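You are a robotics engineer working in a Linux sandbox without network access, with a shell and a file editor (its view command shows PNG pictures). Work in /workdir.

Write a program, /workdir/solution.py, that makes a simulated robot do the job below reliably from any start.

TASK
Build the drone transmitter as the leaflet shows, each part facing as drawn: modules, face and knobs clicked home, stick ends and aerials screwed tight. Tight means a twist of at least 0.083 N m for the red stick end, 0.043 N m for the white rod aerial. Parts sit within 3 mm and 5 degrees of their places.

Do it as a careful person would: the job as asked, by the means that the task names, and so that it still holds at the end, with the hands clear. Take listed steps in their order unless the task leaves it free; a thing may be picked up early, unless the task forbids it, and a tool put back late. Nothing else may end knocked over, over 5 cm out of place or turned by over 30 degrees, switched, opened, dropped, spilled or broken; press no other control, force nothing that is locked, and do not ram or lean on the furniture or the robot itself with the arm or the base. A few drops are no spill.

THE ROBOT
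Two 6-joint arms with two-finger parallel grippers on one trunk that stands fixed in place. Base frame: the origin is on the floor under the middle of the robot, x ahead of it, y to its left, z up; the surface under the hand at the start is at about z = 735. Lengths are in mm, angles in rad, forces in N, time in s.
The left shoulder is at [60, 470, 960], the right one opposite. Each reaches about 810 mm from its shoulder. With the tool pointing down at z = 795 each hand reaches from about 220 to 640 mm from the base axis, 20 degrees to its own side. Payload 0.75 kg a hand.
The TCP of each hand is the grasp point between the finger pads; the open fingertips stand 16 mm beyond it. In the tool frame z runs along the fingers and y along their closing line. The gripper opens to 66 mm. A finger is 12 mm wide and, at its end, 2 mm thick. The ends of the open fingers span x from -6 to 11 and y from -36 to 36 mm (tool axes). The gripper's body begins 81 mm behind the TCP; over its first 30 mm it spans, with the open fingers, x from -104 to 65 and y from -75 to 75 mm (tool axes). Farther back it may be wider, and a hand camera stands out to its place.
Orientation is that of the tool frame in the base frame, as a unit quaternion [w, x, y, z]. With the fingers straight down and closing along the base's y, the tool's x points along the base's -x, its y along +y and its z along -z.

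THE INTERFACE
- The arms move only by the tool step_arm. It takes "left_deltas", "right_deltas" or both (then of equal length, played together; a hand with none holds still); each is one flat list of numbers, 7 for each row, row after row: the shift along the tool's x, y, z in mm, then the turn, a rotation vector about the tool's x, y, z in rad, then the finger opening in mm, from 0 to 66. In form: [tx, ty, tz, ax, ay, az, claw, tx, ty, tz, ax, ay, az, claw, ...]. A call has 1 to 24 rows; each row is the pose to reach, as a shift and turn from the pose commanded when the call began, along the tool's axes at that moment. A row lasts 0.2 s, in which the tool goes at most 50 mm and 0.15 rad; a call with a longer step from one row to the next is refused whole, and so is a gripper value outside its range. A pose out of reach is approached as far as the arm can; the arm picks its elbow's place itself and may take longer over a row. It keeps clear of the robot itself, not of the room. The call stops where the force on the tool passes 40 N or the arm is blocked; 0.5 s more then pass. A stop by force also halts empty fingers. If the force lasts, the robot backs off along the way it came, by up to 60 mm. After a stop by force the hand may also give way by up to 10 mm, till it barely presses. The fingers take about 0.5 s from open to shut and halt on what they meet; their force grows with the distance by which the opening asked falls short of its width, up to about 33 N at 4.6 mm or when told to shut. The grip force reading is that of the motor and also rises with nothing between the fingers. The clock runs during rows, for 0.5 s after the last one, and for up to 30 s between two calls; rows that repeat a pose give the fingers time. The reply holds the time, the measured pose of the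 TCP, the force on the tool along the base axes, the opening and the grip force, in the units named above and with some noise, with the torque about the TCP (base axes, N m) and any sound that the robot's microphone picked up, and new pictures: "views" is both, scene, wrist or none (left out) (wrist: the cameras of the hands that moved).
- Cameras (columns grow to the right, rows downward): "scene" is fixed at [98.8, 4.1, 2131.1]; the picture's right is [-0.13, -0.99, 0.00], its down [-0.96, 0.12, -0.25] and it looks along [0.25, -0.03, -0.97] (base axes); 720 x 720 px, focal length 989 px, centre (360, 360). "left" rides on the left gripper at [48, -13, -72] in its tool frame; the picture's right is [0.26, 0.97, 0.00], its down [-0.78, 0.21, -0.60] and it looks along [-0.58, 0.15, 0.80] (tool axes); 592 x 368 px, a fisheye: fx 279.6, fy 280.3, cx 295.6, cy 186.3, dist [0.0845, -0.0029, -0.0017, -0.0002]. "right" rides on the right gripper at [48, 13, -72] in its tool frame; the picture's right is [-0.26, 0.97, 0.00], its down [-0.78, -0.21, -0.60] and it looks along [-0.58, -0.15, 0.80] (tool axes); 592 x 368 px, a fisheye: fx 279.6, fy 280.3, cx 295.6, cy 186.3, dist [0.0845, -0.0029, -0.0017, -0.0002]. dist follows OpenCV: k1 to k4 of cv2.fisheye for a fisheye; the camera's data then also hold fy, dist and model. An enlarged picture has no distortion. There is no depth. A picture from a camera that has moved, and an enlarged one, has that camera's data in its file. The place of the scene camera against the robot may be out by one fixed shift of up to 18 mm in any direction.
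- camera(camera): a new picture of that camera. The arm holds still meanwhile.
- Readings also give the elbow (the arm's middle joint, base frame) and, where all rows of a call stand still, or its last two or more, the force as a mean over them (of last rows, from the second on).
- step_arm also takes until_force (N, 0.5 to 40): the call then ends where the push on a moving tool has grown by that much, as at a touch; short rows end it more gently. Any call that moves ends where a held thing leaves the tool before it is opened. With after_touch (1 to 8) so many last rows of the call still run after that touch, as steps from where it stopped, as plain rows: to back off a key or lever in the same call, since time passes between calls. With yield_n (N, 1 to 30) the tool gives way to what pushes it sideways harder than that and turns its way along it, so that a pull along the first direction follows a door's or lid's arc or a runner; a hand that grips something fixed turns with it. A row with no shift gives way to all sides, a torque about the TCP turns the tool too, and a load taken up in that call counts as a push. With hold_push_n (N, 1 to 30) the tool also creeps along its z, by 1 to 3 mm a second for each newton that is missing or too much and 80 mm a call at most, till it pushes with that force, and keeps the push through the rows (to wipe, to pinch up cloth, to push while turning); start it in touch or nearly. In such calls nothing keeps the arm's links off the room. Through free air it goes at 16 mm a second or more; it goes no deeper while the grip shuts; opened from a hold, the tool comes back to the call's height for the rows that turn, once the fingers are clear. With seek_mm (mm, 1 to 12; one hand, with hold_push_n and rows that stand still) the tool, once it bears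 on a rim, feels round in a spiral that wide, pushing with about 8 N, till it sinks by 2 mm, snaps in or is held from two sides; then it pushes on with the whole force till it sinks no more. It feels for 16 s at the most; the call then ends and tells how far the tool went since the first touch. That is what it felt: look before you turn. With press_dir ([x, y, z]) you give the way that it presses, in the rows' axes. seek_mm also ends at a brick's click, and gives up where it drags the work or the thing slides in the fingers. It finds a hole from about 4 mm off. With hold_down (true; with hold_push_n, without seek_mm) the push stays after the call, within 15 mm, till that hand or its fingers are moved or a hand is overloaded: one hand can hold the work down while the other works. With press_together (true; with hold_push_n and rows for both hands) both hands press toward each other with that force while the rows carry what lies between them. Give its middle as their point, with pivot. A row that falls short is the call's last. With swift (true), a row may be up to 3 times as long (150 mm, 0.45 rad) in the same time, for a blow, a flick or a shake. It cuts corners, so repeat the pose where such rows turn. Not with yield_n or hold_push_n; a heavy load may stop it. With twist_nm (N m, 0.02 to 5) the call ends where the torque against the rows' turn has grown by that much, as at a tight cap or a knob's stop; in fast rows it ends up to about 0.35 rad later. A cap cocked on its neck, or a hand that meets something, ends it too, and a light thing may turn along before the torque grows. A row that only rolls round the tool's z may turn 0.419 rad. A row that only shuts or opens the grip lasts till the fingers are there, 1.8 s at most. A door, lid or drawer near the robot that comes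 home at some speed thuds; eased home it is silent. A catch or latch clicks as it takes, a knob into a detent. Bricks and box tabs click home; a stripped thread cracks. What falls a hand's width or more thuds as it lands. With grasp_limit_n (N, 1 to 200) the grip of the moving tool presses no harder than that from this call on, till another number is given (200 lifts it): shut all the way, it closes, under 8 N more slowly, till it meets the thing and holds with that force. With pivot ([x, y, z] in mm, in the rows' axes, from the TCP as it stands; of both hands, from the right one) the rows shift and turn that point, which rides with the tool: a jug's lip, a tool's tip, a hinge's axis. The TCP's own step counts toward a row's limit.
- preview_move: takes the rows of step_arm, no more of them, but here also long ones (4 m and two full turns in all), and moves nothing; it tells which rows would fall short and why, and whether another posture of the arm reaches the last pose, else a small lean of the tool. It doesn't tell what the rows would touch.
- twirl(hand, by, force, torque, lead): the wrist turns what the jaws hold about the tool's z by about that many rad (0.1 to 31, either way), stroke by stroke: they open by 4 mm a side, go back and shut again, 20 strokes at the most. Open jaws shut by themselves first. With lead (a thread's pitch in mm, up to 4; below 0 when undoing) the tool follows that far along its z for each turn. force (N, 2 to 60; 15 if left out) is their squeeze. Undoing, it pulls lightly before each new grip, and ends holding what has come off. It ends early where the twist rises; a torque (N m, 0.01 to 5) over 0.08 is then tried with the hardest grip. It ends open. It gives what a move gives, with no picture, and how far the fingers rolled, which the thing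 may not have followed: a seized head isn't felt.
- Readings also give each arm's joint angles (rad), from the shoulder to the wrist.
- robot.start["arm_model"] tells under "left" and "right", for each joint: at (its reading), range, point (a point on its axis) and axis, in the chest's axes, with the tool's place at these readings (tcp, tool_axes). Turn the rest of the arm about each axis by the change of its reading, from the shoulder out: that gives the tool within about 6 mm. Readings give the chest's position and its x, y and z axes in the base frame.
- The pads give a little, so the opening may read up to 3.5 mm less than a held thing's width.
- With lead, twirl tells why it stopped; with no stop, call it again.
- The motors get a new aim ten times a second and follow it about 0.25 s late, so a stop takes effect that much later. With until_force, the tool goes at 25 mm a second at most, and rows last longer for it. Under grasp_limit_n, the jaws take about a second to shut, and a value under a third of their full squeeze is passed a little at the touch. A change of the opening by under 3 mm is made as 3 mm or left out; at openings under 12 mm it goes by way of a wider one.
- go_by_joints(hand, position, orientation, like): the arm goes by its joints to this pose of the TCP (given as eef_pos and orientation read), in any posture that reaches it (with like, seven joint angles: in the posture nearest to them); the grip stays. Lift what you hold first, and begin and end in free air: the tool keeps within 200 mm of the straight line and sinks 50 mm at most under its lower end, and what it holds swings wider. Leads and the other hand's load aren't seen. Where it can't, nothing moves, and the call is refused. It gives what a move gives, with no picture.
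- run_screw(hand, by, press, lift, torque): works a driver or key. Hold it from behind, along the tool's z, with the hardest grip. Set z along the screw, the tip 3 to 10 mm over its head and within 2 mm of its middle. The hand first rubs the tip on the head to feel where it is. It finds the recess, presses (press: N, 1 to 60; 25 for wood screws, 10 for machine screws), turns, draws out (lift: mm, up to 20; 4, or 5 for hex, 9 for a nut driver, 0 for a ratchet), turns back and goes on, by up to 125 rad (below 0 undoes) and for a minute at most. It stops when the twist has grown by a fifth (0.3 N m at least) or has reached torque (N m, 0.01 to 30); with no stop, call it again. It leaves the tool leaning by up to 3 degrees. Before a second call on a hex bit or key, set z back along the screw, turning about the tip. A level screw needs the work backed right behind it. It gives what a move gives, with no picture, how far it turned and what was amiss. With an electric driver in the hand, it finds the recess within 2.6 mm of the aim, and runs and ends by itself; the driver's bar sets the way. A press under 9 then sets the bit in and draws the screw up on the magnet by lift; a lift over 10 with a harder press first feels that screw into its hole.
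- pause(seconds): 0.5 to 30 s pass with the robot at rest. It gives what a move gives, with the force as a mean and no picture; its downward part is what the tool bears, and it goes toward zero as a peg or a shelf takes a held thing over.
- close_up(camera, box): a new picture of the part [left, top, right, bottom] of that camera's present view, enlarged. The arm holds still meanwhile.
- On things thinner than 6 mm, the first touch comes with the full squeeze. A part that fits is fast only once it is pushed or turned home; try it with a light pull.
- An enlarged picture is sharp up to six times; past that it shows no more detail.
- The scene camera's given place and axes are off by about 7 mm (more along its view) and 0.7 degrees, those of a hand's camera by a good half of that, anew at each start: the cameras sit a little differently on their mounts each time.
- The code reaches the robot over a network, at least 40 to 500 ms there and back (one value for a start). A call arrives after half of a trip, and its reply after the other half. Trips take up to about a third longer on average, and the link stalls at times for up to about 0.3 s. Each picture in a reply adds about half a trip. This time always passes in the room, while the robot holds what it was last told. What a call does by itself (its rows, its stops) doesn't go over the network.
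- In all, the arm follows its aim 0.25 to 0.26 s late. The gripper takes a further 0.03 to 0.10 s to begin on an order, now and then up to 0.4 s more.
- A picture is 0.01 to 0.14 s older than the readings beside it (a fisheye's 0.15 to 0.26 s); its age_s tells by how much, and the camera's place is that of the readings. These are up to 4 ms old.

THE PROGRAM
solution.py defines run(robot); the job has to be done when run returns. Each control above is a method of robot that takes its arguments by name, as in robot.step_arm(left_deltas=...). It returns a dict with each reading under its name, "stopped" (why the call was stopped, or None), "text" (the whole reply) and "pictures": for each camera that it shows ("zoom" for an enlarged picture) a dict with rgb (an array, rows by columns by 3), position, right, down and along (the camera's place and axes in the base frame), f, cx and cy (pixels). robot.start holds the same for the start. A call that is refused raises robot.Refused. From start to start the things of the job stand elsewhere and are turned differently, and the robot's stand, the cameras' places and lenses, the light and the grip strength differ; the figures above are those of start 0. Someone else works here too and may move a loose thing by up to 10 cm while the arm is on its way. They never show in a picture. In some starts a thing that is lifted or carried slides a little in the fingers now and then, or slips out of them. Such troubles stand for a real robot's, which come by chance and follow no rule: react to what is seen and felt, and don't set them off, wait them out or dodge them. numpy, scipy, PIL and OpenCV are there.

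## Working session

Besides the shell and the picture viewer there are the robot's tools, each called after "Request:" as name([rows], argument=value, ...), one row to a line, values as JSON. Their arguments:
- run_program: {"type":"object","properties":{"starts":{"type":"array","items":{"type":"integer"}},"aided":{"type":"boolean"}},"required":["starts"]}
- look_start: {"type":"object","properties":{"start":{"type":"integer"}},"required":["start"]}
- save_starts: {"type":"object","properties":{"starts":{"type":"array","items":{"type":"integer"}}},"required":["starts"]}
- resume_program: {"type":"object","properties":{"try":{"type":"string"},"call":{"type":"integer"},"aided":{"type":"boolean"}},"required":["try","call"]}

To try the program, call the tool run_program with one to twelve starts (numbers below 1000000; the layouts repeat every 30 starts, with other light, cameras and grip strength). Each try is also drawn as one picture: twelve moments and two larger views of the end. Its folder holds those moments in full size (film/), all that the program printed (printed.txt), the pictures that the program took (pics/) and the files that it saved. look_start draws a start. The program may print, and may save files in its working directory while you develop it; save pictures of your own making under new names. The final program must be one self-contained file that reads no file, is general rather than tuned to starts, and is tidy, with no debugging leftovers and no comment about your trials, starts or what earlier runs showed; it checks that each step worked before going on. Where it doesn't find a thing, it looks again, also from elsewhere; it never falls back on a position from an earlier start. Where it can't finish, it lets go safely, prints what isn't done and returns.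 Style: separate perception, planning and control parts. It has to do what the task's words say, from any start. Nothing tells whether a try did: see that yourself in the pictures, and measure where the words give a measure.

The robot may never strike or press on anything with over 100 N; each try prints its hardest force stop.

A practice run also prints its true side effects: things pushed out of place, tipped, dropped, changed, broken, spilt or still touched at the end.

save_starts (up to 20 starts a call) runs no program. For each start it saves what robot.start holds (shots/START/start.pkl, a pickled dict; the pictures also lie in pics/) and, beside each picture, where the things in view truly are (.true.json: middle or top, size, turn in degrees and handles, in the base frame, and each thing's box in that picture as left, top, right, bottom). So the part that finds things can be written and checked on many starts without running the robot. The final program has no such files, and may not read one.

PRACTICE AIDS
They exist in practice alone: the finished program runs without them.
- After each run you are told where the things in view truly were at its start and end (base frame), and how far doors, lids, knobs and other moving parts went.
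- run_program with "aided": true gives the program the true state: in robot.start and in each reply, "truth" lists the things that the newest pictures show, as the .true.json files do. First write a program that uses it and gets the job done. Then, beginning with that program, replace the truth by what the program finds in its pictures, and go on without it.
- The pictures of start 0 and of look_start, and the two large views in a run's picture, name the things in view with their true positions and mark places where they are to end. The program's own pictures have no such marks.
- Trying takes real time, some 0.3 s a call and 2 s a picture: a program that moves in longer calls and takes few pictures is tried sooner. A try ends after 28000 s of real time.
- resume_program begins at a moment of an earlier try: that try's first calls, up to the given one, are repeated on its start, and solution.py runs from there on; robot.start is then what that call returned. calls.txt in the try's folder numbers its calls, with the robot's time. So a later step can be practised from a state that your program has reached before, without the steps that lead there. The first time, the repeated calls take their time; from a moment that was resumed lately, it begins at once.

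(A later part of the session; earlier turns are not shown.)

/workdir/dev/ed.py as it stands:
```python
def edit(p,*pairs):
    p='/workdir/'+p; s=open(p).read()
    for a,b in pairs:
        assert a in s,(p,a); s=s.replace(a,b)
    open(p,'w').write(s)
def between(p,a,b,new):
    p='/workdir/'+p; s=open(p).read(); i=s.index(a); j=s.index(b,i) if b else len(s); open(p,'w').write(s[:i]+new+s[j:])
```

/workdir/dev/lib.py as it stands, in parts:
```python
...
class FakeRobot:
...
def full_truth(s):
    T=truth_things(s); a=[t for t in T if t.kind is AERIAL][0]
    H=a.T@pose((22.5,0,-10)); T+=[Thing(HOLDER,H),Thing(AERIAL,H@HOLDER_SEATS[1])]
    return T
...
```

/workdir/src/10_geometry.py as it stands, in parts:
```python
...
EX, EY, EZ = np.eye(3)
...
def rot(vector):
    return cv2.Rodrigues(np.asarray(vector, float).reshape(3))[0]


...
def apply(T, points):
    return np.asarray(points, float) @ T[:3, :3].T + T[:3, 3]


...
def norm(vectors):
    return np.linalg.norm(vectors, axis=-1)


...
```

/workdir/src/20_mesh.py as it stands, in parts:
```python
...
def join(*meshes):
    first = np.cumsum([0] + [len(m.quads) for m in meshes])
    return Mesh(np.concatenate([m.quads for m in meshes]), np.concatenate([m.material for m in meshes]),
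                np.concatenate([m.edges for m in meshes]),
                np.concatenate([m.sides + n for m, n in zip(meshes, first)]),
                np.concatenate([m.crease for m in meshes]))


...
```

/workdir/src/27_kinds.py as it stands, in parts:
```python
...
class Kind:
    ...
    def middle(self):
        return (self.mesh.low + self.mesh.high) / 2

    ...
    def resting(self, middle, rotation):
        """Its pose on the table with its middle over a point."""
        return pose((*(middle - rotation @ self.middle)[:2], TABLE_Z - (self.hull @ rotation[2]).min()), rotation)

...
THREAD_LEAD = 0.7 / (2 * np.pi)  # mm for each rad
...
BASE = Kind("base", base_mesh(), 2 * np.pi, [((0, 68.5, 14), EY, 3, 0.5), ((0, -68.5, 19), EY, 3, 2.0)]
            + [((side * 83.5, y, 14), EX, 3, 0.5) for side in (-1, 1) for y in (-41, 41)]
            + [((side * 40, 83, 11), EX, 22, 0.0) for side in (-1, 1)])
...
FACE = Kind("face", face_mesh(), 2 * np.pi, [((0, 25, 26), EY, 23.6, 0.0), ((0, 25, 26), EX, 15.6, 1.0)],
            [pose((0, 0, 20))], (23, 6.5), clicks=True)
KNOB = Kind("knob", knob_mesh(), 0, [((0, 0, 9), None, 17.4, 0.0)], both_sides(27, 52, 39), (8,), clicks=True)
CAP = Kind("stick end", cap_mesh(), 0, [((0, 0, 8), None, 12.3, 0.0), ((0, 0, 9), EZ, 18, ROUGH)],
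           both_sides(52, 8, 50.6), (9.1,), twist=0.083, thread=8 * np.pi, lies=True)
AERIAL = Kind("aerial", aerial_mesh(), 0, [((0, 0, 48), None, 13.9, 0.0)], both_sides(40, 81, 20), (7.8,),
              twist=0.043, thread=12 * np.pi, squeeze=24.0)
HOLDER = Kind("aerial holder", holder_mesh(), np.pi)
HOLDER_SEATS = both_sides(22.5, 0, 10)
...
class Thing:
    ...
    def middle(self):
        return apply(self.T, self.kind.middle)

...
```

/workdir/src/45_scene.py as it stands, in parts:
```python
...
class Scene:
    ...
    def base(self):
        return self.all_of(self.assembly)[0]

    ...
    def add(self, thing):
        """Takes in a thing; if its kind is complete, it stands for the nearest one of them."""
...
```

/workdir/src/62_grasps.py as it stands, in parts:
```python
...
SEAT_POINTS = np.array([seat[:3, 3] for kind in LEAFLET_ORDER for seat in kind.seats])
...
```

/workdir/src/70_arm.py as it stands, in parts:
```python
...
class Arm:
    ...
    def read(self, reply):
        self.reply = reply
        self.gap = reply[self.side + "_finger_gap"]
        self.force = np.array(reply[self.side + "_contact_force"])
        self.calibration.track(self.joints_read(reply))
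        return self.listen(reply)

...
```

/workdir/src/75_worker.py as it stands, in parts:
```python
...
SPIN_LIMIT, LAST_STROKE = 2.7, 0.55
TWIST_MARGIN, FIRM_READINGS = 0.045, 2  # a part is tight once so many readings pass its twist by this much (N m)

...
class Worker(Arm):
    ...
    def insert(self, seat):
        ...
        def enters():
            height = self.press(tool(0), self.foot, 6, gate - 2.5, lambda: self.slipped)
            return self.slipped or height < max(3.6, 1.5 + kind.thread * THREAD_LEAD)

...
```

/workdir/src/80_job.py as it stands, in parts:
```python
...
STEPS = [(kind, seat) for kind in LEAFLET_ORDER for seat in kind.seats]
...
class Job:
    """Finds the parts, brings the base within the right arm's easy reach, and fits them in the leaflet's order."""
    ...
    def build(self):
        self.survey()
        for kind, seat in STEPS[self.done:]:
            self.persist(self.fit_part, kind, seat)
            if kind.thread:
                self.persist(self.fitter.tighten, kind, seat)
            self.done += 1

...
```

```bash
cd /workdir; python3 - <<'EOF'
exec(open('/workdir/dev/ed.py').read())
edit('src/75_worker.py',("max(3.6, 1.5 + kind.thread * THREAD_LEAD)","max(3.6, 2.2 + kind.thread * THREAD_LEAD)"),("TWIST_MARGIN, FIRM_READINGS = 0.045, 2","TWIST_MARGIN, FIRM_READINGS = 0.045, 3"))
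EOF
cat dev/t_plan.py; python3 - <<'EOF'
exec(open('/workdir/dev/lib.py').read())
import collections
P=collections.defaultdict(list); gaps=[]
for s in range(20):
    T=full_truth(s)
    for t in T: P[t.kind.name].append(np.r_[t.middle[:2],norm(t.middle[:2]-(60,470)),norm(t.middle[:2]-(60,-470))])
    from scipy.spatial.distance import cdist
    T=[t for t in T if t.kind is not AERIAL]
    pts=[apply(t.T,t.kind.skin)[:,:2] for t in T]
    gaps.append(sorted((round(cdist(pts[i],pts[j]).min()),T[i].kind.name[:5],T[j].kind.name[:5]) for i in range(len(T)) for j in range(i))[:2])
for k,v in P.items(): v=np.array(v); print('%-15s'%k,v[:,:2].min(0).round(),v[:,:2].max(0).round(),v[:,2:].min(1).max().round())
print(gaps)
EOF
```

```text
exec(open('/workdir/dev/lib.py').read())
ims=[]
for s in map(int,sys.argv[1:]) if sys.argv[1:] else range(20):
    A=fake_arms(s); sc=fake_scene(s); arms=list(A.values()); R=A['right']; t0=time.time(); out=[]; nf=0
    cy=sc.base.middle[1]-50 if sc.base.middle[1]>0 else sc.base.middle[1]/2; sc.mat&=abs(sc.cells[...,1]-cy)<630
    for it in range(25):
        m=plan_site(arms,R,sc)
        if m is None: break
        if m.thing is sc.base: out.append('BASE %s %s->%s c%.1f'%(m.arm.side[0],sc.base.T[:2,3].round(),m.goal[:2,3],m.cost))
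        else: out.append('%s %s'%(m.thing.kind.name[:7],m.arm.side[0])); nf+=1
        m.thing.T=m.goal
    ims.append(plan_view(full_truth(s),[(t,(255,0,0)) for t in sc.things]))
    out.append('maxd %d'%norm(apply(sc.base.T,SEAT_POINTS)[:,:2]-R.chain.shoulder[:2]).max())
    ferried=set()
    for kind,seat in STEPS:
        for it in range(6):
            things=sorted(sc.all_of(kind),key=lambda t:(not t.upright,t.on_table,norm(t.middle-R.chain.shoulder)))
            if not things: break
            ok=[m for m in (plan_fitting(R,t,seat,sc) for t in things) if m and (m.cost<EASY_FIT or m.thing in ferried)]
            if ok:
                if ok[0].cost>4.5: out.append('%s fit %.1f'%(kind.name,ok[0].cost))
                sc.join_to_base(ok[0].thing,ok[0].goal); break
            f=plan_step_nearer(arms,R,things[0],sc)
            if f is None: out.append('%s NO MOVE'%kind.name); break
            nf+=1; ferried.add(f.thing)
            if (f.cost>8 and kind is not CAP) or it>1 or f.thing is not things[0] or kind is AERIAL: out.append('%s ferry%d %s %s %.1f'%(kind.name,it,f.thing.kind.name,f.arm.side[0],f.cost))
            f.thing.T=f.goal
        else: out.append('%s LOOP'%kind.name)
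    print(s,round(time.time()-t0,1),'f',nf,'; '.join(out),flush=True)
mont(ims[:6],3,600)
base            [ 360. -138.] [587. 152.] 695.0
board           [ 274. -139.] [655. 453.] 640.0
battery         [ 294. -123.] [690. 375.] 690.0
stick unit      [ 296. -111.] [673. 412.] 734.0
toggle switch   [280. -86.] [672. 538.] 692.0
motor           [ 278. -370.] [620. 428.] 704.0
display module  [305. -74.] [692. 542.] 703.0
radio module    [ 304. -260.] [637. 375.] 658.0
face            [ 377. -474.] [690. -94.] 643.0
stick end       [ 246. -533.] [618. 296.] 700.0
knob            [ 244. -412.] [642. 144.] 686.0
aerial          [ 273. -539.] [ 465. -239.] 453.0
aerial holder   [ 279. -518.] [ 452. -261.] 434.0
[[(27, 'stick', 'batte'), (30, 'batte', 'base')], [(22, 'stick', 'radio'), (29, 'stick', 'toggl')], [(30, 'knob', 'motor'), (30, 'motor', 'board')], [(19, 'radio', 'motor'), (37, 'toggl', 'board')], [(24, 'radio', 'motor'), (33, 'stick', 'board')], [(21, 'stick', 'base'), (25, 'stick', 'board')], [(17, 'stick', 'board'), (25, 'stick', 'stick')], [(32, 'radio', 'stick'), (32, 'stick', 'base')], [(21, 'knob', 'base'), (24, 'radio', 'stick')], [(19, 'radio', 'toggl'), (26, 'stick', 'batte')], [(25, 'stick', 'base'), (34, 'aeria', 'face')], [(23, 'stick', 'stick'), (25, 'displ', 'motor')], [(21, 'displ', 'stick'), (24, 'knob', 'stick')], [(19, 'toggl', 'toggl'), (21, 'radio', 'stick')], [(25, 'radio', 'board'), (34, 'toggl', 'batte')], [(19, 'aeria', 'face'), (24, 'motor', 'motor')], [(24, 'motor', 'toggl'), (35, 'face', 'batte')], [(36, 'radio', 'motor'), (39, 'toggl', 'stick')], [(27, 'toggl', 'stick'), (40, 'stick', 'stick')], [(18, 'radio', 'batte'), (27, 'stick', 'base')]]
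```

```bash
cd /workdir; cat > dev/fuzz.py <<'EOF'
exec(open('/workdir/dev/lib.py').read())
from scipy.spatial.distance import cdist
import collections,traceback
LAY=[full_truth(s) for s in range(20)]; POOL=collections.defaultdict(list)
for L in LAY:
    b=[t for t in L if t.kind is BASE][0].middle
    for t in L: POOL[t.kind].append(t.middle[:2]-b[:2]*(.5,.7))
def layout(seed):
    r=np.random.default_rng(seed); L=LAY[seed%20]
    while True:
        out=[]; pts=[]; b=[t for t in L if t.kind is BASE][0].middle
        for t in sorted(L,key=lambda t:-t.kind.radius):
            if t.kind is AERIAL: continue
            for k in range(60):
                big=t.kind in (BASE,FACE,HOLDER)
                c=t.middle[:2]+r.normal(0,22,2) if big else POOL[t.kind][r.integers(len(POOL[t.kind]))]+b[:2]*(.5,.7)+r.normal(0,25,2)
                yaw=r.normal(0,.25) if t.kind is HOLDER else r.uniform(-np.pi,np.pi)
                n=Thing(t.kind,t.kind.resting(np.r_[c,0],rot(EZ*yaw)@t.T[:3,:3])); p=apply(n.T,n.kind.skin)[:,:2]
                if 245<c[0]<695 and p[:,0].min()>232 and abs(c[1])<545 and min(norm(c-(60,470)),norm(c-(60,-470)))<(700 if big else 740) and all(cdist(p,q).min()>17 for q in pts): break
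            else: break
            out.append(n); pts.append(p)
        else:
            H=[t for t in out if t.kind is HOLDER][0]
            return out+[Thing(AERIAL,H.T@s) for s in HOLDER_SEATS]
def simulate(seed):
    job=Job(FakeRobot(seed%20)); sc=job.scene; sc.things=layout(seed); ev=[]; n=[0]
    cy=sc.base.middle[1]-50 if sc.base.middle[1]>0 else sc.base.middle[1]/2
    sc.mat=(sc.cells[...,0]>210)&(abs(sc.cells[...,1]-cy)<630)&(sc.cells[...,0]<800)
    job.survey=lambda:None; job.use=lambda w:w
    def carry(m):
        n[0]+=1; m.thing.T=m.goal; job.ferried.add(m.thing)
        if m.thing is sc.base: ev.append('B%s%.0f'%(m.arm.side[0],m.cost))
        elif (m.cost>10 and m.thing.kind is not CAP) or m.thing.kind is AERIAL: ev.append('%s/%s%.0f'%(m.thing.kind.name[:7],m.arm.side[0],m.cost))
    job.carry_out=carry; F=job.fitter
    F.take=F.lift=F.insert=lambda *a:None; F.secure=sc.join_to_base; F.tighten=lambda *a:True
    def pf(*a,_f=_pf):
        m=_f(*a); last[0]=m; return m
    last=[0]; globals()['plan_fitting']=pf
    def take(t,h):
        if last[0].cost>5: ev.append('fit %s %.0f'%(t.kind.name[:7],last[0].cost))
    F.take=take
    try: job.build(); ok='ok'
    except Stuck as e: ok='STUCK %s (%s)'%(e,STEPS[job.done][0].name)
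    except Exception: ok='EXC '+traceback.format_exc()[-400:]
    return job,'%d %s moves %d maxd %d %s'%(seed,ok,n[0],norm(apply(sc.base.T,SEAT_POINTS)[:,:2]-F.chain.shoulder[:2]).max(),' '.join(ev))
_pf=plan_fitting
if __name__=='__main__' and sys.argv[1:]:
    for seed in range(int(sys.argv[1]),int(sys.argv[2])): t0=time.time(); print(simulate(seed)[1],'%.0fs'%(time.time()-t0),flush=True)
EOF
(timeout 560 python3 dev/fuzz.py 0 70 > /tmp/f0.txt &  timeout 560 python3 dev/fuzz.py 70 140 > /tmp/f1.txt; wait); cat /tmp/f0.txt /tmp/f1.txt > /tmp/f.txt; wc -l /tmp/f.txt; grep -v " ok " /tmp/f.txt | cut -c1-220; awk '$2=="ok" && ($6>560 || $4>19 || /fit/)' /tmp/f.txt | cut -c1-160
```

```text
980 /tmp/f.txt
0 EXC + MOST_ROWS], **options) for first in range(0, len(poses), MOST_ROWS))
               ~~~~~~~~~^^^^^^^^^^^^^^^^^^^^^^^^^^^^^^^^^^^^^^^^^^^
  File "/workdir/src/70_arm.py", line 85, in send
    reply = self.read(self.robot.step_arm(**{self.side + "_deltas": np.ravel(rows).tolist()}, **options))
                      ^^^^^^^^^^^^^^^^^^^
AttributeError: 'FakeRobot' object has no attribute 'step_arm'
 moves 0 maxd 718  0s
1 EXC + MOST_ROWS], **options) for first in range(0, len(poses), MOST_ROWS))
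               ~~~~~~~~~^^^^^^^^^^^^^^^^^^^^^^^^^^^^^^^^^^^^^^^^^^^
  File "/workdir/src/70_arm.py", line 85, in send
    reply = self.read(self.robot.step_arm(**{self.side + "_deltas": np.ravel(rows).tolist()}, **options))
                      ^^^^^^^^^^^^^^^^^^^
AttributeError: 'FakeRobot' object has no attribute 'step_arm'
 moves 0 maxd 672  0s
2 EXC + MOST_ROWS], **options) for first in range(0, len(poses), MOST_ROWS))
               ~~~~~~~~~^^^^^^^^^^^^^^^^^^^^^^^^^^^^^^^^^^^^^^^^^^^
  File "/workdir/src/70_arm.py", line 85, in send
    reply = self.read(self.robot.step_arm(**{self.side + "_deltas": np.ravel(rows).tolist()}, **options))
                      ^^^^^^^^^^^^^^^^^^^
AttributeError: 'FakeRobot' object has no attribute 'step_arm'
 moves 0 maxd 768  0s
3 EXC + MOST_ROWS], **options) for first in range(0, len(poses), MOST_ROWS))
               ~~~~~~~~~^^^^^^^^^^^^^^^^^^^^^^^^^^^^^^^^^^^^^^^^^^^
  File "/workdir/src/70_arm.py", line 85, in send
    reply = self.read(self.robot.step_arm(**{self.side + "_deltas": np.ravel(rows).tolist()}, **options))
                      ^^^^^^^^^^^^^^^^^^^
AttributeError: 'FakeRobot' object has no attribute 'step_arm'
 moves 0 maxd 851  0s
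4 EXC + MOST_ROWS], **options) for first in range(0, len(poses), MOST_ROWS))
               ~~~~~~~~~^^^^^^^^^^^^^^^^^^^^^^^^^^^^^^^^^^^^^^^^^^^
  File "/workdir/src/70_arm.py", line 85, in send
    reply = self.read(self.robot.step_arm(**{self.side + "_deltas": np.ravel(rows).tolist()}, **options))
                      ^^^^^^^^^^^^^^^^^^^
AttributeError: 'FakeRobot' object has no attribute 'step_arm'
 moves 0 maxd 631  0s
5 EXC + MOST_ROWS], **options) for first in range(0, len(poses), MOST_ROWS))
               ~~~~~~~~~^^^^^^^^^^^^^^^^^^^^^^^^^^^^^^^^^^^^^^^^^^^
  File "/workdir/src/70_arm.py", line 85, in send
    reply = self.read(self.robot.step_arm(**{self.side + "_deltas": np.ravel(rows).tolist()}, **options))
                      ^^^^^^^^^^^^^^^^^^^
AttributeError: 'FakeRobot' object has no attribute 'step_arm'
 moves 0 maxd 579  0s
6 EXC + MOST_ROWS], **options) for first in range(0, len(poses), MOST_ROWS))
               ~~~~~~~~~^^^^^^^^^^^^^^^^^^^^^^^^^^^^^^^^^^^^^^^^^^^
  File "/workdir/src/70_arm.py", line 85, in send
    reply = self.read(self.robot.step_arm(**{self.side + "_deltas": np.ravel(rows).tolist()}, **options))
                      ^^^^^^^^^^^^^^^^^^^
AttributeError: 'FakeRobot' object has no attribute 'step_arm'
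 moves 0 maxd 646  0s
7 EXC + MOST_ROWS], **options) for first in range(0, len(poses), MOST_ROWS))
               ~~~~~~~~~^^^^^^^^^^^^^^^^^^^^^^^^^^^^^^^^^^^^^^^^^^^
  File "/workdir/src/70_arm.py", line 85, in send
    reply = self.read(self.robot.step_arm(**{self.side + "_deltas": np.ravel(rows).tolist()}, **options))
                      ^^^^^^^^^^^^^^^^^^^
AttributeError: 'FakeRobot' object has no attribute 'step_arm'
 moves 0 maxd 649  0s
8 EXC + MOST_ROWS], **options) for first in range(0, len(poses), MOST_ROWS))
               ~~~~~~~~~^^^^^^^^^^^^^^^^^^^^^^^^^^^^^^^^^^^^^^^^^^^
  File "/workdir/src/70_arm.py", line 85, in send
    reply = self.read(self.robot.step_arm(**{self.side + "_deltas": np.ravel(rows).tolist()}, **options))
                      ^^^^^^^^^^^^^^^^^^^
AttributeError: 'FakeRobot' object has no attribute 'step_arm'
 moves 0 maxd 648  0s
9 EXC + MOST_ROWS], **options) for first in range(0, len(poses), MOST_ROWS))
               ~~~~~~~~~^^^^^^^^^^^^^^^^^^^^^^^^^^^^^^^^^^^^^^^^^^^
  File "/workdir/src/70_arm.py", line 85, in send
    reply = self.read(self.robot.step_arm(**{self.side + "_deltas": np.ravel(rows).tolist()}, **options))
                      ^^^^^^^^^^^^^^^^^^^
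AttributeError: 'FakeRobot' object has no attribute 'step_arm'
 moves 0 maxd 643  0s
10 EXC + MOST_ROWS], **options) for first in range(0, len(poses), MOST_ROWS))
               ~~~~~~~~~^^^^^^^^^^^^^^^^^^^^^^^^^^^^^^^^^^^^^^^^^^^
  File "/workdir/src/70_arm.py", line 85, in send
    reply = self.read(self.robot.step_arm(**{self.side + "_deltas": np.ravel(rows).tolist()}, **options))
                      ^^^^^^^^^^^^^^^^^^^
AttributeError: 'FakeRobot' object has no attribute 'step_arm'
 moves 0 maxd 677  0s
11 EXC + MOST_ROWS], **options) for first in range(0, len(poses), MOST_ROWS))
               ~~~~~~~~~^^^^^^^^^^^^^^^^^^^^^^^^^^^^^^^^^^^^^^^^^^^
  File "/workdir/src/70_arm.py", line 85, in send
    reply = self.read(self.robot.step_arm(**{self.side + "_deltas": np.ravel(rows).tolist()}, **options))
                      ^^^^^^^^^^^^^^^^^^^
AttributeError: 'FakeRobot' object has no attribute 'step_arm'
 moves 0 maxd 765  0s
12 EXC + MOST_ROWS], **options) for first in range(0, len(poses), MOST_ROWS))
               ~~~~~~~~~^^^^^^^^^^^^^^^^^^^^^^^^^^^^^^^^^^^^^^^^^^^
  File "/workdir/src/70_arm.py", line 85, in send
    reply = self.read(self.robot.step_arm(**{self.side + "_deltas": np.ravel(rows).tolist()}, **options))
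                      ^^^^^^^^^^^^^^^^^^^
AttributeError: 'FakeRobot' object has no attribute 'step_arm'
 moves 0 maxd 619  0s
13 EXC + MOST_ROWS], **options) for first in range(0, len(poses), MOST_ROWS))
               ~~~~~~~~~^^^^^^^^^^^^^^^^^^^^^^^^^^^^^^^^^^^^^^^^^^^
  File "/workdir/src/70_arm.py", line 85, in send
    reply = self.read(self.robot.step_arm(**{self.side + "_deltas": np.ravel(rows).tolist()}, **options))
                      ^^^^^^^^^^^^^^^^^^^
AttributeError: 'FakeRobot' object has no attribute 'step_arm'
 moves 0 maxd 595  0s
14 EXC + MOST_ROWS], **options) for first in range(0, len(poses), MOST_ROWS))
               ~~~~~~~~~^^^^^^^^^^^^^^^^^^^^^^^^^^^^^^^^^^^^^^^^^^^
  File "/workdir/src/70_arm.py", line 85, in send
    reply = self.read(self.robot.step_arm(**{self.side + "_deltas": np.ravel(rows).tolist()}, **options))
                      ^^^^^^^^^^^^^^^^^^^
AttributeError: 'FakeRobot' object has no attribute 'step_arm'
 moves 0 maxd 645  0s
15 EXC + MOST_ROWS], **options) for first in range(0, len(poses), MOST_ROWS))
               ~~~~~~~~~^^^^^^^^^^^^^^^^^^^^^^^^^^^^^^^^^^^^^^^^^^^
  File "/workdir/src/70_arm.py", line 85, in send
    reply = self.read(self.robot.step_arm(**{self.side + "_deltas": np.ravel(rows).tolist()}, **options))
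                      ^^^^^^^^^^^^^^^^^^^
AttributeError: 'FakeRobot' object has no attribute 'step_arm'
 moves 0 maxd 702  0s
16 EXC + MOST_ROWS], **options) for first in range(0, len(poses), MOST_ROWS))
               ~~~~~~~~~^^^^^^^^^^^^^^^^^^^^^^^^^^^^^^^^^^^^^^^^^^^
  File "/workdir/src/70_arm.py", line 85, in send
    reply = self.read(self.robot.step_arm(**{self.side + "_deltas": np.ravel(rows).tolist()}, **options))
                      ^^^^^^^^^^^^^^^^^^^
AttributeError: 'FakeRobot' object has no attribute 'step_arm'
 moves 0 maxd 589  0s
17 EXC + MOST_ROWS], **options) for first in range(0, len(poses), MOST_ROWS))
               ~~~~~~~~~^^^^^^^^^^^^^^^^^^^^^^^^^^^^^^^^^^^^^^^^^^^
  File "/workdir/src/70_arm.py", line 85, in send
    reply = self.read(self.robot.step_arm(**{self.side + "_deltas": np.ravel(rows).tolist()}, **options))
                      ^^^^^^^^^^^^^^^^^^^
AttributeError: 'FakeRobot' object has no attribute 'step_arm'
 moves 0 maxd 735  0s
18 EXC + MOST_ROWS], **options) for first in range(0, len(poses), MOST_ROWS))
               ~~~~~~~~~^^^^^^^^^^^^^^^^^^^^^^^^^^^^^^^^^^^^^^^^^^^
  File "/workdir/src/70_arm.py", line 85, in send
    reply = self.read(self.robot.step_arm(**{self.side + "_deltas": np.ravel(rows).tolist()}, **options))
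                      ^^^^^^^^^^^^^^^^^^^
AttributeError: 'FakeRobot' object has no attribute 'step_arm'
 moves 0 maxd 748  0s
19 EXC + MOST_ROWS], **options) for first in range(0, len(poses), MOST_ROWS))
               ~~~~~~~~~^^^^^^^^^^^^^^^^^^^^^^^^^^^^^^^^^^^^^^^^^^^
  File "/workdir/src/70_arm.py", line 85, in send
    reply = self.read(self.robot.step_arm(**{self.side + "_deltas": np.ravel(rows).tolist()}, **options))
                      ^^^^^^^^^^^^^^^^^^^
AttributeError: 'FakeRobot' object has no attribute 'step_arm'
 moves 0 maxd 653  0s
20 EXC + MOST_ROWS], **options) for first in range(0, len(poses), MOST_ROWS))
               ~~~~~~~~~^^^^^^^^^^^^^^^^^^^^^^^^^^^^^^^^^^^^^^^^^^^
  File "/workdir/src/70_arm.py", line 85, in send
    reply = self.read(self.robot.step_arm(**{self.side + "_deltas": np.ravel(rows).tolist()}, **options))
                      ^^^^^^^^^^^^^^^^^^^
AttributeError: 'FakeRobot' object has no attribute 'step_arm'
 moves 0 maxd 727  0s
21 EXC + MOST_ROWS], **options) for first in range(0, len(poses), MOST_ROWS))
               ~~~~~~~~~^^^^^^^^^^^^^^^^^^^^^^^^^^^^^^^^^^^^^^^^^^^
  File "/workdir/src/70_arm.py", line 85, in send
    reply = self.read(self.robot.step_arm(**{self.side + "_deltas": np.ravel(rows).tolist()}, **options))
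                      ^^^^^^^^^^^^^^^^^^^
AttributeError: 'FakeRobot' object has no attribute 'step_arm'
 moves 0 maxd 670  0s
22 EXC + MOST_ROWS], **options) for first in range(0, len(poses), MOST_ROWS))
               ~~~~~~~~~^^^^^^^^^^^^^^^^^^^^^^^^^^^^^^^^^^^^^^^^^^^
  File "/workdir/src/70_arm.py", line 85, in send
    reply = self.read(self.robot.step_arm(**{self.side + "_deltas": np.ravel(rows).tolist()}, **options))
                      ^^^^^^^^^^^^^^^^^^^
AttributeError: 'FakeRobot' object has no attribute 'step_arm'
 moves 0 maxd 720  0s
23 EXC + MOST_ROWS], **options) for first in range(0, len(poses), MOST_ROWS))
               ~~~~~~~~~^^^^^^^^^^^^^^^^^^^^^^^^^^^^^^^^^^^^^^^^^^^
  File "/workdir/src/70_arm.py", line 85, in send
    reply = self.read(self.robot.step_arm(**{self.side + "_deltas": np.ravel(rows).tolist()}, **options))
                      ^^^^^^^^^^^^^^^^^^^
AttributeError: 'FakeRobot' object has no attribute 'step_arm'
 moves 0 maxd 880  0s
24 EXC + MOST_ROWS], **options) for first in range(0, len(poses), MOST_ROWS))
               ~~~~~~~~~^^^^^^^^^^^^^^^^^^^^^^^^^^^^^^^^^^^^^^^^^^^
  File "/workdir/src/70_arm.py", line 85, in send
    reply = self.read(self.robot.step_arm(**{self.side + "_deltas": np.ravel(rows).tolist()}, **options))
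                      ^^^^^^^^^^^^^^^^^^^
AttributeError: 'FakeRobot' object has no attribute 'step_arm'
 moves 0 maxd 671  0s
25 EXC + MOST_ROWS], **options) for first in range(0, len(poses), MOST_ROWS))
               ~~~~~~~~~^^^^^^^^^^^^^^^^^^^^^^^^^^^^^^^^^^^^^^^^^^^
  File "/workdir/src/70_arm.py", line 85, in send
    reply = self.read(self.robot.step_arm(**{self.side + "_deltas": np.ravel(rows).tolist()}, **options))
                      ^^^^^^^^^^^^^^^^^^^
AttributeError: 'FakeRobot' object has no attribute 'step_arm'
 moves 0 maxd 619  0s
26 EXC + MOST_ROWS], **options) for first in range(0, len(poses), MOST_ROWS))
               ~~~~~~~~~^^^^^^^^^^^^^^^^^^^^^^^^^^^^^^^^^^^^^^^^^^^
  File "/workdir/src/70_arm.py", line 85, in send
    reply = self.read(self.robot.step_arm(**{self.side + "_deltas": np.ravel(rows).tolist()}, **options))
                      ^^^^^^^^^^^^^^^^^^^
AttributeError: 'FakeRobot' object has no attribute 'step_arm'
 moves 0 maxd 546  0s
27 EXC + MOST_ROWS], **options) for first in range(0, len(poses), MOST_ROWS))
               ~~~~~~~~~^^^^^^^^^^^^^^^^^^^^^^^^^^^^^^^^^^^^^^^^^^^
  File "/workdir/src/70_arm.py", line 85, in send
    reply = self.read(self.robot.step_arm(**{self.side + "_deltas": np.ravel(rows).tolist()}, **options))
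                      ^^^^^^^^^^^^^^^^^^^
AttributeError: 'FakeRobot' object has no attribute 'step_arm'
 moves 0 maxd 659  0s
28 EXC + MOST_ROWS], **options) for first in range(0, len(poses), MOST_ROWS))
               ~~~~~~~~~^^^^^^^^^^^^^^^^^^^^^^^^^^^^^^^^^^^^^^^^^^^
  File "/workdir/src/70_arm.py", line 85, in send
    reply = self.read(self.robot.step_arm(**{self.side + "_deltas": np.ravel(rows).tolist()}, **options))
                      ^^^^^^^^^^^^^^^^^^^
AttributeError: 'FakeRobot' object has no attribute 'step_arm'
 moves 0 maxd 686  0s
29 EXC + MOST_ROWS], **options) for first in range(0, len(poses), MOST_ROWS))
               ~~~~~~~~~^^^^^^^^^^^^^^^^^^^^^^^^^^^^^^^^^^^^^^^^^^^
  File "/workdir/src/70_arm.py", line 85, in send
    reply = self.read(self.robot.step_arm(**{self.side + "_deltas": np.ravel(rows).tolist()}, **options))
                      ^^^^^^^^^^^^^^^^^^^
AttributeError: 'FakeRobot' object has no attribute 'step_arm'
 moves 0 maxd 641  0s
30 EXC + MOST_ROWS], **options) for first in range(0, len(poses), MOST_ROWS))
               ~~~~~~~~~^^^^^^^^^^^^^^^^^^^^^^^^^^^^^^^^^^^^^^^^^^^
  File "/workdir/src/70_arm.py", line 85, in send
    reply = self.read(self.robot.step_arm(**{self.side + "_deltas": np.ravel(rows).tolist()}, **options))
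                      ^^^^^^^^^^^^^^^^^^^
AttributeError: 'FakeRobot' object has no attribute 'step_arm'
 moves 0 maxd 740  0s
31 EXC + MOST_ROWS], **options) for first in range(0, len(poses), MOST_ROWS))
               ~~~~~~~~~^^^^^^^^^^^^^^^^^^^^^^^^^^^^^^^^^^^^^^^^^^^
  File "/workdir/src/70_arm.py", line 85, in send
    reply = self.read(self.robot.step_arm(**{self.side + "_deltas": np.ravel(rows).tolist()}, **options))
                      ^^^^^^^^^^^^^^^^^^^
AttributeError: 'FakeRobot' object has no attribute 'step_arm'
 moves 0 maxd 756  0s
32 EXC + MOST_ROWS], **options) for first in range(0, len(poses), MOST_ROWS))
               ~~~~~~~~~^^^^^^^^^^^^^^^^^^^^^^^^^^^^^^^^^^^^^^^^^^^
  File "/workdir/src/70_arm.py", line 85, in send
    reply = self.read(self.robot.step_arm(**{self.side + "_deltas": np.ravel(rows).tolist()}, **options))
                      ^^^^^^^^^^^^^^^^^^^
AttributeError: 'FakeRobot' object has no attribute 'step_arm'
 moves 0 maxd 633  0s
33 EXC + MOST_ROWS], **options) for first in range(0, len(poses), MOST_ROWS))
               ~~~~~~~~~^^^^^^^^^^^^^^^^^^^^^^^^^^^^^^^^^^^^^^^^^^^
  File "/workdir/src/70_arm.py", line 85, in send
    reply = self.read(self.robot.step_arm(**{self.side + "_deltas": np.ravel(rows).tolist()}, **options))
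                      ^^^^^^^^^^^^^^^^^^^
AttributeError: 'FakeRobot' object has no attribute 'step_arm'
 moves 0 maxd 606  0s
34 EXC + MOST_ROWS], **options) for first in range(0, len(poses), MOST_ROWS))
               ~~~~~~~~~^^^^^^^^^^^^^^^^^^^^^^^^^^^^^^^^^^^^^^^^^^^
  File "/workdir/src/70_arm.py", line 85, in send
    reply = self.read(self.robot.step_arm(**{self.side + "_deltas": np.ravel(rows).tolist()}, **options))
                      ^^^^^^^^^^^^^^^^^^^
AttributeError: 'FakeRobot' object has no attribute 'step_arm'
 moves 0 maxd 624  0s
< truncated lines 247-737 >
...T_ROWS))
               ~~~~~~~~~^^^^^^^^^^^^^^^^^^^^^^^^^^^^^^^^^^^^^^^^^^^
  File "/workdir/src/70_arm.py", line 85, in send
    reply = self.read(self.robot.step_arm(**{self.side + "_deltas": np.ravel(rows).tolist()}, **options))
                      ^^^^^^^^^^^^^^^^^^^
AttributeError: 'FakeRobot' object has no attribute 'step_arm'
 moves 0 maxd 612  0s
106 EXC + MOST_ROWS], **options) for first in range(0, len(poses), MOST_ROWS))
               ~~~~~~~~~^^^^^^^^^^^^^^^^^^^^^^^^^^^^^^^^^^^^^^^^^^^
  File "/workdir/src/70_arm.py", line 85, in send
    reply = self.read(self.robot.step_arm(**{self.side + "_deltas": np.ravel(rows).tolist()}, **options))
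                      ^^^^^^^^^^^^^^^^^^^
AttributeError: 'FakeRobot' object has no attribute 'step_arm'
 moves 0 maxd 634  0s
107 EXC + MOST_ROWS], **options) for first in range(0, len(poses), MOST_ROWS))
               ~~~~~~~~~^^^^^^^^^^^^^^^^^^^^^^^^^^^^^^^^^^^^^^^^^^^
  File "/workdir/src/70_arm.py", line 85, in send
    reply = self.read(self.robot.step_arm(**{self.side + "_deltas": np.ravel(rows).tolist()}, **options))
                      ^^^^^^^^^^^^^^^^^^^
AttributeError: 'FakeRobot' object has no attribute 'step_arm'
 moves 0 maxd 629  0s
108 EXC + MOST_ROWS], **options) for first in range(0, len(poses), MOST_ROWS))
               ~~~~~~~~~^^^^^^^^^^^^^^^^^^^^^^^^^^^^^^^^^^^^^^^^^^^
  File "/workdir/src/70_arm.py", line 85, in send
    reply = self.read(self.robot.step_arm(**{self.side + "_deltas": np.ravel(rows).tolist()}, **options))
                      ^^^^^^^^^^^^^^^^^^^
AttributeError: 'FakeRobot' object has no attribute 'step_arm'
 moves 0 maxd 731  0s
109 EXC + MOST_ROWS], **options) for first in range(0, len(poses), MOST_ROWS))
               ~~~~~~~~~^^^^^^^^^^^^^^^^^^^^^^^^^^^^^^^^^^^^^^^^^^^
  File "/workdir/src/70_arm.py", line 85, in send
    reply = self.read(self.robot.step_arm(**{self.side + "_deltas": np.ravel(rows).tolist()}, **options))
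                      ^^^^^^^^^^^^^^^^^^^
AttributeError: 'FakeRobot' object has no attribute 'step_arm'
 moves 0 maxd 683  0s
110 EXC + MOST_ROWS], **options) for first in range(0, len(poses), MOST_ROWS))
               ~~~~~~~~~^^^^^^^^^^^^^^^^^^^^^^^^^^^^^^^^^^^^^^^^^^^
  File "/workdir/src/70_arm.py", line 85, in send
    reply = self.read(self.robot.step_arm(**{self.side + "_deltas": np.ravel(rows).tolist()}, **options))
                      ^^^^^^^^^^^^^^^^^^^
AttributeError: 'FakeRobot' object has no attribute 'step_arm'
 moves 0 maxd 727  0s
111 EXC + MOST_ROWS], **options) for first in range(0, len(poses), MOST_ROWS))
               ~~~~~~~~~^^^^^^^^^^^^^^^^^^^^^^^^^^^^^^^^^^^^^^^^^^^
  File "/workdir/src/70_arm.py", line 85, in send
    reply = self.read(self.robot.step_arm(**{self.side + "_deltas": np.ravel(rows).tolist()}, **options))
                      ^^^^^^^^^^^^^^^^^^^
AttributeError: 'FakeRobot' object has no attribute 'step_arm'
 moves 0 maxd 743  0s
112 EXC + MOST_ROWS], **options) for first in range(0, len(poses), MOST_ROWS))
               ~~~~~~~~~^^^^^^^^^^^^^^^^^^^^^^^^^^^^^^^^^^^^^^^^^^^
  File "/workdir/src/70_arm.py", line 85, in send
    reply = self.read(self.robot.step_arm(**{self.side + "_deltas": np.ravel(rows).tolist()}, **options))
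                      ^^^^^^^^^^^^^^^^^^^
AttributeError: 'FakeRobot' object has no attribute 'step_arm'
 moves 0 maxd 588  0s
113 EXC + MOST_ROWS], **options) for first in range(0, len(poses), MOST_ROWS))
               ~~~~~~~~~^^^^^^^^^^^^^^^^^^^^^^^^^^^^^^^^^^^^^^^^^^^
  File "/workdir/src/70_arm.py", line 85, in send
    reply = self.read(self.robot.step_arm(**{self.side + "_deltas": np.ravel(rows).tolist()}, **options))
                      ^^^^^^^^^^^^^^^^^^^
AttributeError: 'FakeRobot' object has no attribute 'step_arm'
 moves 0 maxd 636  0s
114 EXC + MOST_ROWS], **options) for first in range(0, len(poses), MOST_ROWS))
               ~~~~~~~~~^^^^^^^^^^^^^^^^^^^^^^^^^^^^^^^^^^^^^^^^^^^
  File "/workdir/src/70_arm.py", line 85, in send
    reply = self.read(self.robot.step_arm(**{self.side + "_deltas": np.ravel(rows).tolist()}, **options))
                      ^^^^^^^^^^^^^^^^^^^
AttributeError: 'FakeRobot' object has no attribute 'step_arm'
 moves 0 maxd 618  0s
115 EXC + MOST_ROWS], **options) for first in range(0, len(poses), MOST_ROWS))
               ~~~~~~~~~^^^^^^^^^^^^^^^^^^^^^^^^^^^^^^^^^^^^^^^^^^^
  File "/workdir/src/70_arm.py", line 85, in send
    reply = self.read(self.robot.step_arm(**{self.side + "_deltas": np.ravel(rows).tolist()}, **options))
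                      ^^^^^^^^^^^^^^^^^^^
AttributeError: 'FakeRobot' object has no attribute 'step_arm'
 moves 0 maxd 719  0s
116 EXC + MOST_ROWS], **options) for first in range(0, len(poses), MOST_ROWS))
               ~~~~~~~~~^^^^^^^^^^^^^^^^^^^^^^^^^^^^^^^^^^^^^^^^^^^
  File "/workdir/src/70_arm.py", line 85, in send
    reply = self.read(self.robot.step_arm(**{self.side + "_deltas": np.ravel(rows).tolist()}, **options))
                      ^^^^^^^^^^^^^^^^^^^
AttributeError: 'FakeRobot' object has no attribute 'step_arm'
 moves 0 maxd 587  0s
117 EXC + MOST_ROWS], **options) for first in range(0, len(poses), MOST_ROWS))
               ~~~~~~~~~^^^^^^^^^^^^^^^^^^^^^^^^^^^^^^^^^^^^^^^^^^^
  File "/workdir/src/70_arm.py", line 85, in send
    reply = self.read(self.robot.step_arm(**{self.side + "_deltas": np.ravel(rows).tolist()}, **options))
                      ^^^^^^^^^^^^^^^^^^^
AttributeError: 'FakeRobot' object has no attribute 'step_arm'
 moves 0 maxd 720  0s
118 EXC + MOST_ROWS], **options) for first in range(0, len(poses), MOST_ROWS))
               ~~~~~~~~~^^^^^^^^^^^^^^^^^^^^^^^^^^^^^^^^^^^^^^^^^^^
  File "/workdir/src/70_arm.py", line 85, in send
    reply = self.read(self.robot.step_arm(**{self.side + "_deltas": np.ravel(rows).tolist()}, **options))
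                      ^^^^^^^^^^^^^^^^^^^
AttributeError: 'FakeRobot' object has no attribute 'step_arm'
 moves 0 maxd 771  0s
119 EXC + MOST_ROWS], **options) for first in range(0, len(poses), MOST_ROWS))
               ~~~~~~~~~^^^^^^^^^^^^^^^^^^^^^^^^^^^^^^^^^^^^^^^^^^^
  File "/workdir/src/70_arm.py", line 85, in send
    reply = self.read(self.robot.step_arm(**{self.side + "_deltas": np.ravel(rows).tolist()}, **options))
                      ^^^^^^^^^^^^^^^^^^^
AttributeError: 'FakeRobot' object has no attribute 'step_arm'
 moves 0 maxd 649  0s
120 EXC + MOST_ROWS], **options) for first in range(0, len(poses), MOST_ROWS))
               ~~~~~~~~~^^^^^^^^^^^^^^^^^^^^^^^^^^^^^^^^^^^^^^^^^^^
  File "/workdir/src/70_arm.py", line 85, in send
    reply = self.read(self.robot.step_arm(**{self.side + "_deltas": np.ravel(rows).tolist()}, **options))
                      ^^^^^^^^^^^^^^^^^^^
AttributeError: 'FakeRobot' object has no attribute 'step_arm'
 moves 0 maxd 711  0s
121 EXC + MOST_ROWS], **options) for first in range(0, len(poses), MOST_ROWS))
               ~~~~~~~~~^^^^^^^^^^^^^^^^^^^^^^^^^^^^^^^^^^^^^^^^^^^
  File "/workdir/src/70_arm.py", line 85, in send
    reply = self.read(self.robot.step_arm(**{self.side + "_deltas": np.ravel(rows).tolist()}, **options))
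                      ^^^^^^^^^^^^^^^^^^^
AttributeError: 'FakeRobot' object has no attribute 'step_arm'
 moves 0 maxd 636  0s
122 EXC + MOST_ROWS], **options) for first in range(0, len(poses), MOST_ROWS))
               ~~~~~~~~~^^^^^^^^^^^^^^^^^^^^^^^^^^^^^^^^^^^^^^^^^^^
  File "/workdir/src/70_arm.py", line 85, in send
    reply = self.read(self.robot.step_arm(**{self.side + "_deltas": np.ravel(rows).tolist()}, **options))
                      ^^^^^^^^^^^^^^^^^^^
AttributeError: 'FakeRobot' object has no attribute 'step_arm'
 moves 0 maxd 732  0s
123 EXC + MOST_ROWS], **options) for first in range(0, len(poses), MOST_ROWS))
               ~~~~~~~~~^^^^^^^^^^^^^^^^^^^^^^^^^^^^^^^^^^^^^^^^^^^
  File "/workdir/src/70_arm.py", line 85, in send
    reply = self.read(self.robot.step_arm(**{self.side + "_deltas": np.ravel(rows).tolist()}, **options))
                      ^^^^^^^^^^^^^^^^^^^
AttributeError: 'FakeRobot' object has no attribute 'step_arm'
 moves 0 maxd 843  0s
124 EXC + MOST_ROWS], **options) for first in range(0, len(poses), MOST_ROWS))
               ~~~~~~~~~^^^^^^^^^^^^^^^^^^^^^^^^^^^^^^^^^^^^^^^^^^^
  File "/workdir/src/70_arm.py", line 85, in send
    reply = self.read(self.robot.step_arm(**{self.side + "_deltas": np.ravel(rows).tolist()}, **options))
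                      ^^^^^^^^^^^^^^^^^^^
AttributeError: 'FakeRobot' object has no attribute 'step_arm'
 moves 0 maxd 632  0s
125 EXC + MOST_ROWS], **options) for first in range(0, len(poses), MOST_ROWS))
               ~~~~~~~~~^^^^^^^^^^^^^^^^^^^^^^^^^^^^^^^^^^^^^^^^^^^
  File "/workdir/src/70_arm.py", line 85, in send
    reply = self.read(self.robot.step_arm(**{self.side + "_deltas": np.ravel(rows).tolist()}, **options))
                      ^^^^^^^^^^^^^^^^^^^
AttributeError: 'FakeRobot' object has no attribute 'step_arm'
 moves 0 maxd 522  0s
126 EXC + MOST_ROWS], **options) for first in range(0, len(poses), MOST_ROWS))
               ~~~~~~~~~^^^^^^^^^^^^^^^^^^^^^^^^^^^^^^^^^^^^^^^^^^^
  File "/workdir/src/70_arm.py", line 85, in send
    reply = self.read(self.robot.step_arm(**{self.side + "_deltas": np.ravel(rows).tolist()}, **options))
                      ^^^^^^^^^^^^^^^^^^^
AttributeError: 'FakeRobot' object has no attribute 'step_arm'
 moves 0 maxd 615  0s
127 EXC + MOST_ROWS], **options) for first in range(0, len(poses), MOST_ROWS))
               ~~~~~~~~~^^^^^^^^^^^^^^^^^^^^^^^^^^^^^^^^^^^^^^^^^^^
  File "/workdir/src/70_arm.py", line 85, in send
    reply = self.read(self.robot.step_arm(**{self.side + "_deltas": np.ravel(rows).tolist()}, **options))
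                      ^^^^^^^^^^^^^^^^^^^
AttributeError: 'FakeRobot' object has no attribute 'step_arm'
 moves 0 maxd 591  0s
128 EXC + MOST_ROWS], **options) for first in range(0, len(poses), MOST_ROWS))
               ~~~~~~~~~^^^^^^^^^^^^^^^^^^^^^^^^^^^^^^^^^^^^^^^^^^^
  File "/workdir/src/70_arm.py", line 85, in send
    reply = self.read(self.robot.step_arm(**{self.side + "_deltas": np.ravel(rows).tolist()}, **options))
                      ^^^^^^^^^^^^^^^^^^^
AttributeError: 'FakeRobot' object has no attribute 'step_arm'
 moves 0 maxd 676  0s
129 EXC + MOST_ROWS], **options) for first in range(0, len(poses), MOST_ROWS))
               ~~~~~~~~~^^^^^^^^^^^^^^^^^^^^^^^^^^^^^^^^^^^^^^^^^^^
  File "/workdir/src/70_arm.py", line 85, in send
    reply = self.read(self.robot.step_arm(**{self.side + "_deltas": np.ravel(rows).tolist()}, **options))
                      ^^^^^^^^^^^^^^^^^^^
AttributeError: 'FakeRobot' object has no attribute 'step_arm'
 moves 0 maxd 636  0s
130 EXC + MOST_ROWS], **options) for first in range(0, len(poses), MOST_ROWS))
               ~~~~~~~~~^^^^^^^^^^^^^^^^^^^^^^^^^^^^^^^^^^^^^^^^^^^
  File "/workdir/src/70_arm.py", line 85, in send
    reply = self.read(self.robot.step_arm(**{self.side + "_deltas": np.ravel(rows).tolist()}, **options))
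                      ^^^^^^^^^^^^^^^^^^^
AttributeError: 'FakeRobot' object has no attribute 'step_arm'
 moves 0 maxd 732  0s
131 EXC + MOST_ROWS], **options) for first in range(0, len(poses), MOST_ROWS))
               ~~~~~~~~~^^^^^^^^^^^^^^^^^^^^^^^^^^^^^^^^^^^^^^^^^^^
  File "/workdir/src/70_arm.py", line 85, in send
    reply = self.read(self.robot.step_arm(**{self.side + "_deltas": np.ravel(rows).tolist()}, **options))
                      ^^^^^^^^^^^^^^^^^^^
AttributeError: 'FakeRobot' object has no attribute 'step_arm'
 moves 0 maxd 772  0s
132 EXC + MOST_ROWS], **options) for first in range(0, len(poses), MOST_ROWS))
               ~~~~~~~~~^^^^^^^^^^^^^^^^^^^^^^^^^^^^^^^^^^^^^^^^^^^
  File "/workdir/src/70_arm.py", line 85, in send
    reply = self.read(self.robot.step_arm(**{self.side + "_deltas": np.ravel(rows).tolist()}, **options))
                      ^^^^^^^^^^^^^^^^^^^
AttributeError: 'FakeRobot' object has no attribute 'step_arm'
 moves 0 maxd 609  0s
133 EXC + MOST_ROWS], **options) for first in range(0, len(poses), MOST_ROWS))
               ~~~~~~~~~^^^^^^^^^^^^^^^^^^^^^^^^^^^^^^^^^^^^^^^^^^^
  File "/workdir/src/70_arm.py", line 85, in send
    reply = self.read(self.robot.step_arm(**{self.side + "_deltas": np.ravel(rows).tolist()}, **options))
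                      ^^^^^^^^^^^^^^^^^^^
AttributeError: 'FakeRobot' object has no attribute 'step_arm'
 moves 0 maxd 582  0s
134 EXC + MOST_ROWS], **options) for first in range(0, len(poses), MOST_ROWS))
               ~~~~~~~~~^^^^^^^^^^^^^^^^^^^^^^^^^^^^^^^^^^^^^^^^^^^
  File "/workdir/src/70_arm.py", line 85, in send
    reply = self.read(self.robot.step_arm(**{self.side + "_deltas": np.ravel(rows).tolist()}, **options))
                      ^^^^^^^^^^^^^^^^^^^
AttributeError: 'FakeRobot' object has no attribute 'step_arm'
 moves 0 maxd 664  0s
135 EXC + MOST_ROWS], **options) for first in range(0, len(poses), MOST_ROWS))
               ~~~~~~~~~^^^^^^^^^^^^^^^^^^^^^^^^^^^^^^^^^^^^^^^^^^^
  File "/workdir/src/70_arm.py", line 85, in send
    reply = self.read(self.robot.step_arm(**{self.side + "_deltas": np.ravel(rows).tolist()}, **options))
                      ^^^^^^^^^^^^^^^^^^^
AttributeError: 'FakeRobot' object has no attribute 'step_arm'
 moves 0 maxd 730  0s
136 EXC + MOST_ROWS], **options) for first in range(0, len(poses), MOST_ROWS))
               ~~~~~~~~~^^^^^^^^^^^^^^^^^^^^^^^^^^^^^^^^^^^^^^^^^^^
  File "/workdir/src/70_arm.py", line 85, in send
    reply = self.read(self.robot.step_arm(**{self.side + "_deltas": np.ravel(rows).tolist()}, **options))
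                      ^^^^^^^^^^^^^^^^^^^
AttributeError: 'FakeRobot' object has no attribute 'step_arm'
 moves 0 maxd 551  0s
137 EXC + MOST_ROWS], **options) for first in range(0, len(poses), MOST_ROWS))
               ~~~~~~~~~^^^^^^^^^^^^^^^^^^^^^^^^^^^^^^^^^^^^^^^^^^^
  File "/workdir/src/70_arm.py", line 85, in send
    reply = self.read(self.robot.step_arm(**{self.side + "_deltas": np.ravel(rows).tolist()}, **options))
                      ^^^^^^^^^^^^^^^^^^^
AttributeError: 'FakeRobot' object has no attribute 'step_arm'
 moves 0 maxd 670  0s
138 EXC + MOST_ROWS], **options) for first in range(0, len(poses), MOST_ROWS))
               ~~~~~~~~~^^^^^^^^^^^^^^^^^^^^^^^^^^^^^^^^^^^^^^^^^^^
  File "/workdir/src/70_arm.py", line 85, in send
    reply = self.read(self.robot.step_arm(**{self.side + "_deltas": np.ravel(rows).tolist()}, **options))
                      ^^^^^^^^^^^^^^^^^^^
AttributeError: 'FakeRobot' object has no attribute 'step_arm'
 moves 0 maxd 733  0s
139 EXC + MOST_ROWS], **options) for first in range(0, len(poses), MOST_ROWS))
               ~~~~~~~~~^^^^^^^^^^^^^^^^^^^^^^^^^^^^^^^^^^^^^^^^^^^
  File "/workdir/src/70_arm.py", line 85, in send
    reply = self.read(self.robot.step_arm(**{self.side + "_deltas": np.ravel(rows).tolist()}, **options))
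                      ^^^^^^^^^^^^^^^^^^^
AttributeError: 'FakeRobot' object has no attribute 'step_arm'
 moves 0 maxd 597  0s
```

```bash
cd /workdir; python3 - <<'EOF'
exec(open('/workdir/dev/ed.py').read())
edit('dev/fuzz.py',("for L in LAY:\n","for L in LAY:\n    L+=[t for t in L if t.kind is KNOB]\n"),("'EXC '+traceback.format_exc()[-400:]","'EXC '+traceback.format_exc()[-200:].replace('\\n',' ')"))
EOF
python3 dev/fuzz.py 0 2 | cut -c1-200 | head -3
```

```text
0 ok moves 14 maxd 503 Br5 6s
1 ok moves 17 maxd 516 Br4 8s
```

```bash
cd /workdir; (timeout 560 python3 dev/fuzz.py 0 70 > /tmp/f0.txt 2>&1 &  timeout 560 python3 dev/fuzz.py 70 140 > /tmp/f1.txt 2>&1; wait); cat /tmp/f0.txt /tmp/f1.txt > /tmp/f.txt; wc -l /tmp/f.txt; grep -v " ok " /tmp/f.txt | cut -c1-200 | head -20; awk '$2=="ok" && ($6>560 || $4>21 || /fit/)' /tmp/f.txt | cut -c1-140 | head -30
```

```text
140 /tmp/f.txt
8 STUCK the battery cannot be taken (battery) moves 1 maxd 526 Br4 1s
15 STUCK the knob cannot be taken (knob) moves 12 maxd 527 Br6 battery/l11 5s
23 STUCK the stick end cannot be taken (stick end) moves 15 maxd 469 Bl6 7s
31 STUCK one step takes too many moves (board) moves 33 maxd 511 Br5 12s
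34 STUCK the knob cannot be taken (knob) moves 11 maxd 516 Br3 4s
47 STUCK the stick end cannot be taken (stick end) moves 13 maxd 531 Br5 6s
63 STUCK one step takes too many moves (face) moves 44 maxd 501 face/l19 Bl6 face/l11 face/l10 face/l10 face/l10 face/l10 face/l10 face/l10 face/l10 face/l10 face/l10 face/l10 face/l10 face/l10 face/l
73 STUCK the display module cannot be taken (display module) moves 4 maxd 509 Br3 1s
99 STUCK the battery cannot be taken (battery) moves 1 maxd 520 Br4 1s
116 STUCK the knob cannot be taken (knob) moves 11 maxd 509 Br4 7s
117 STUCK the display module cannot be taken (display module) moves 5 maxd 514 Br4 2s
135 STUCK the battery cannot be taken (battery) moves 3 maxd 499 Bl5 3s
18 ok moves 15 maxd 499 Br6 fit battery 5 6s
57 ok moves 14 maxd 521 Br5 fit battery 5 8s
58 ok moves 14 maxd 524 Br5 fit battery 7 8s
102 ok moves 14 maxd 511 Bl6 fit battery 6 7s
```

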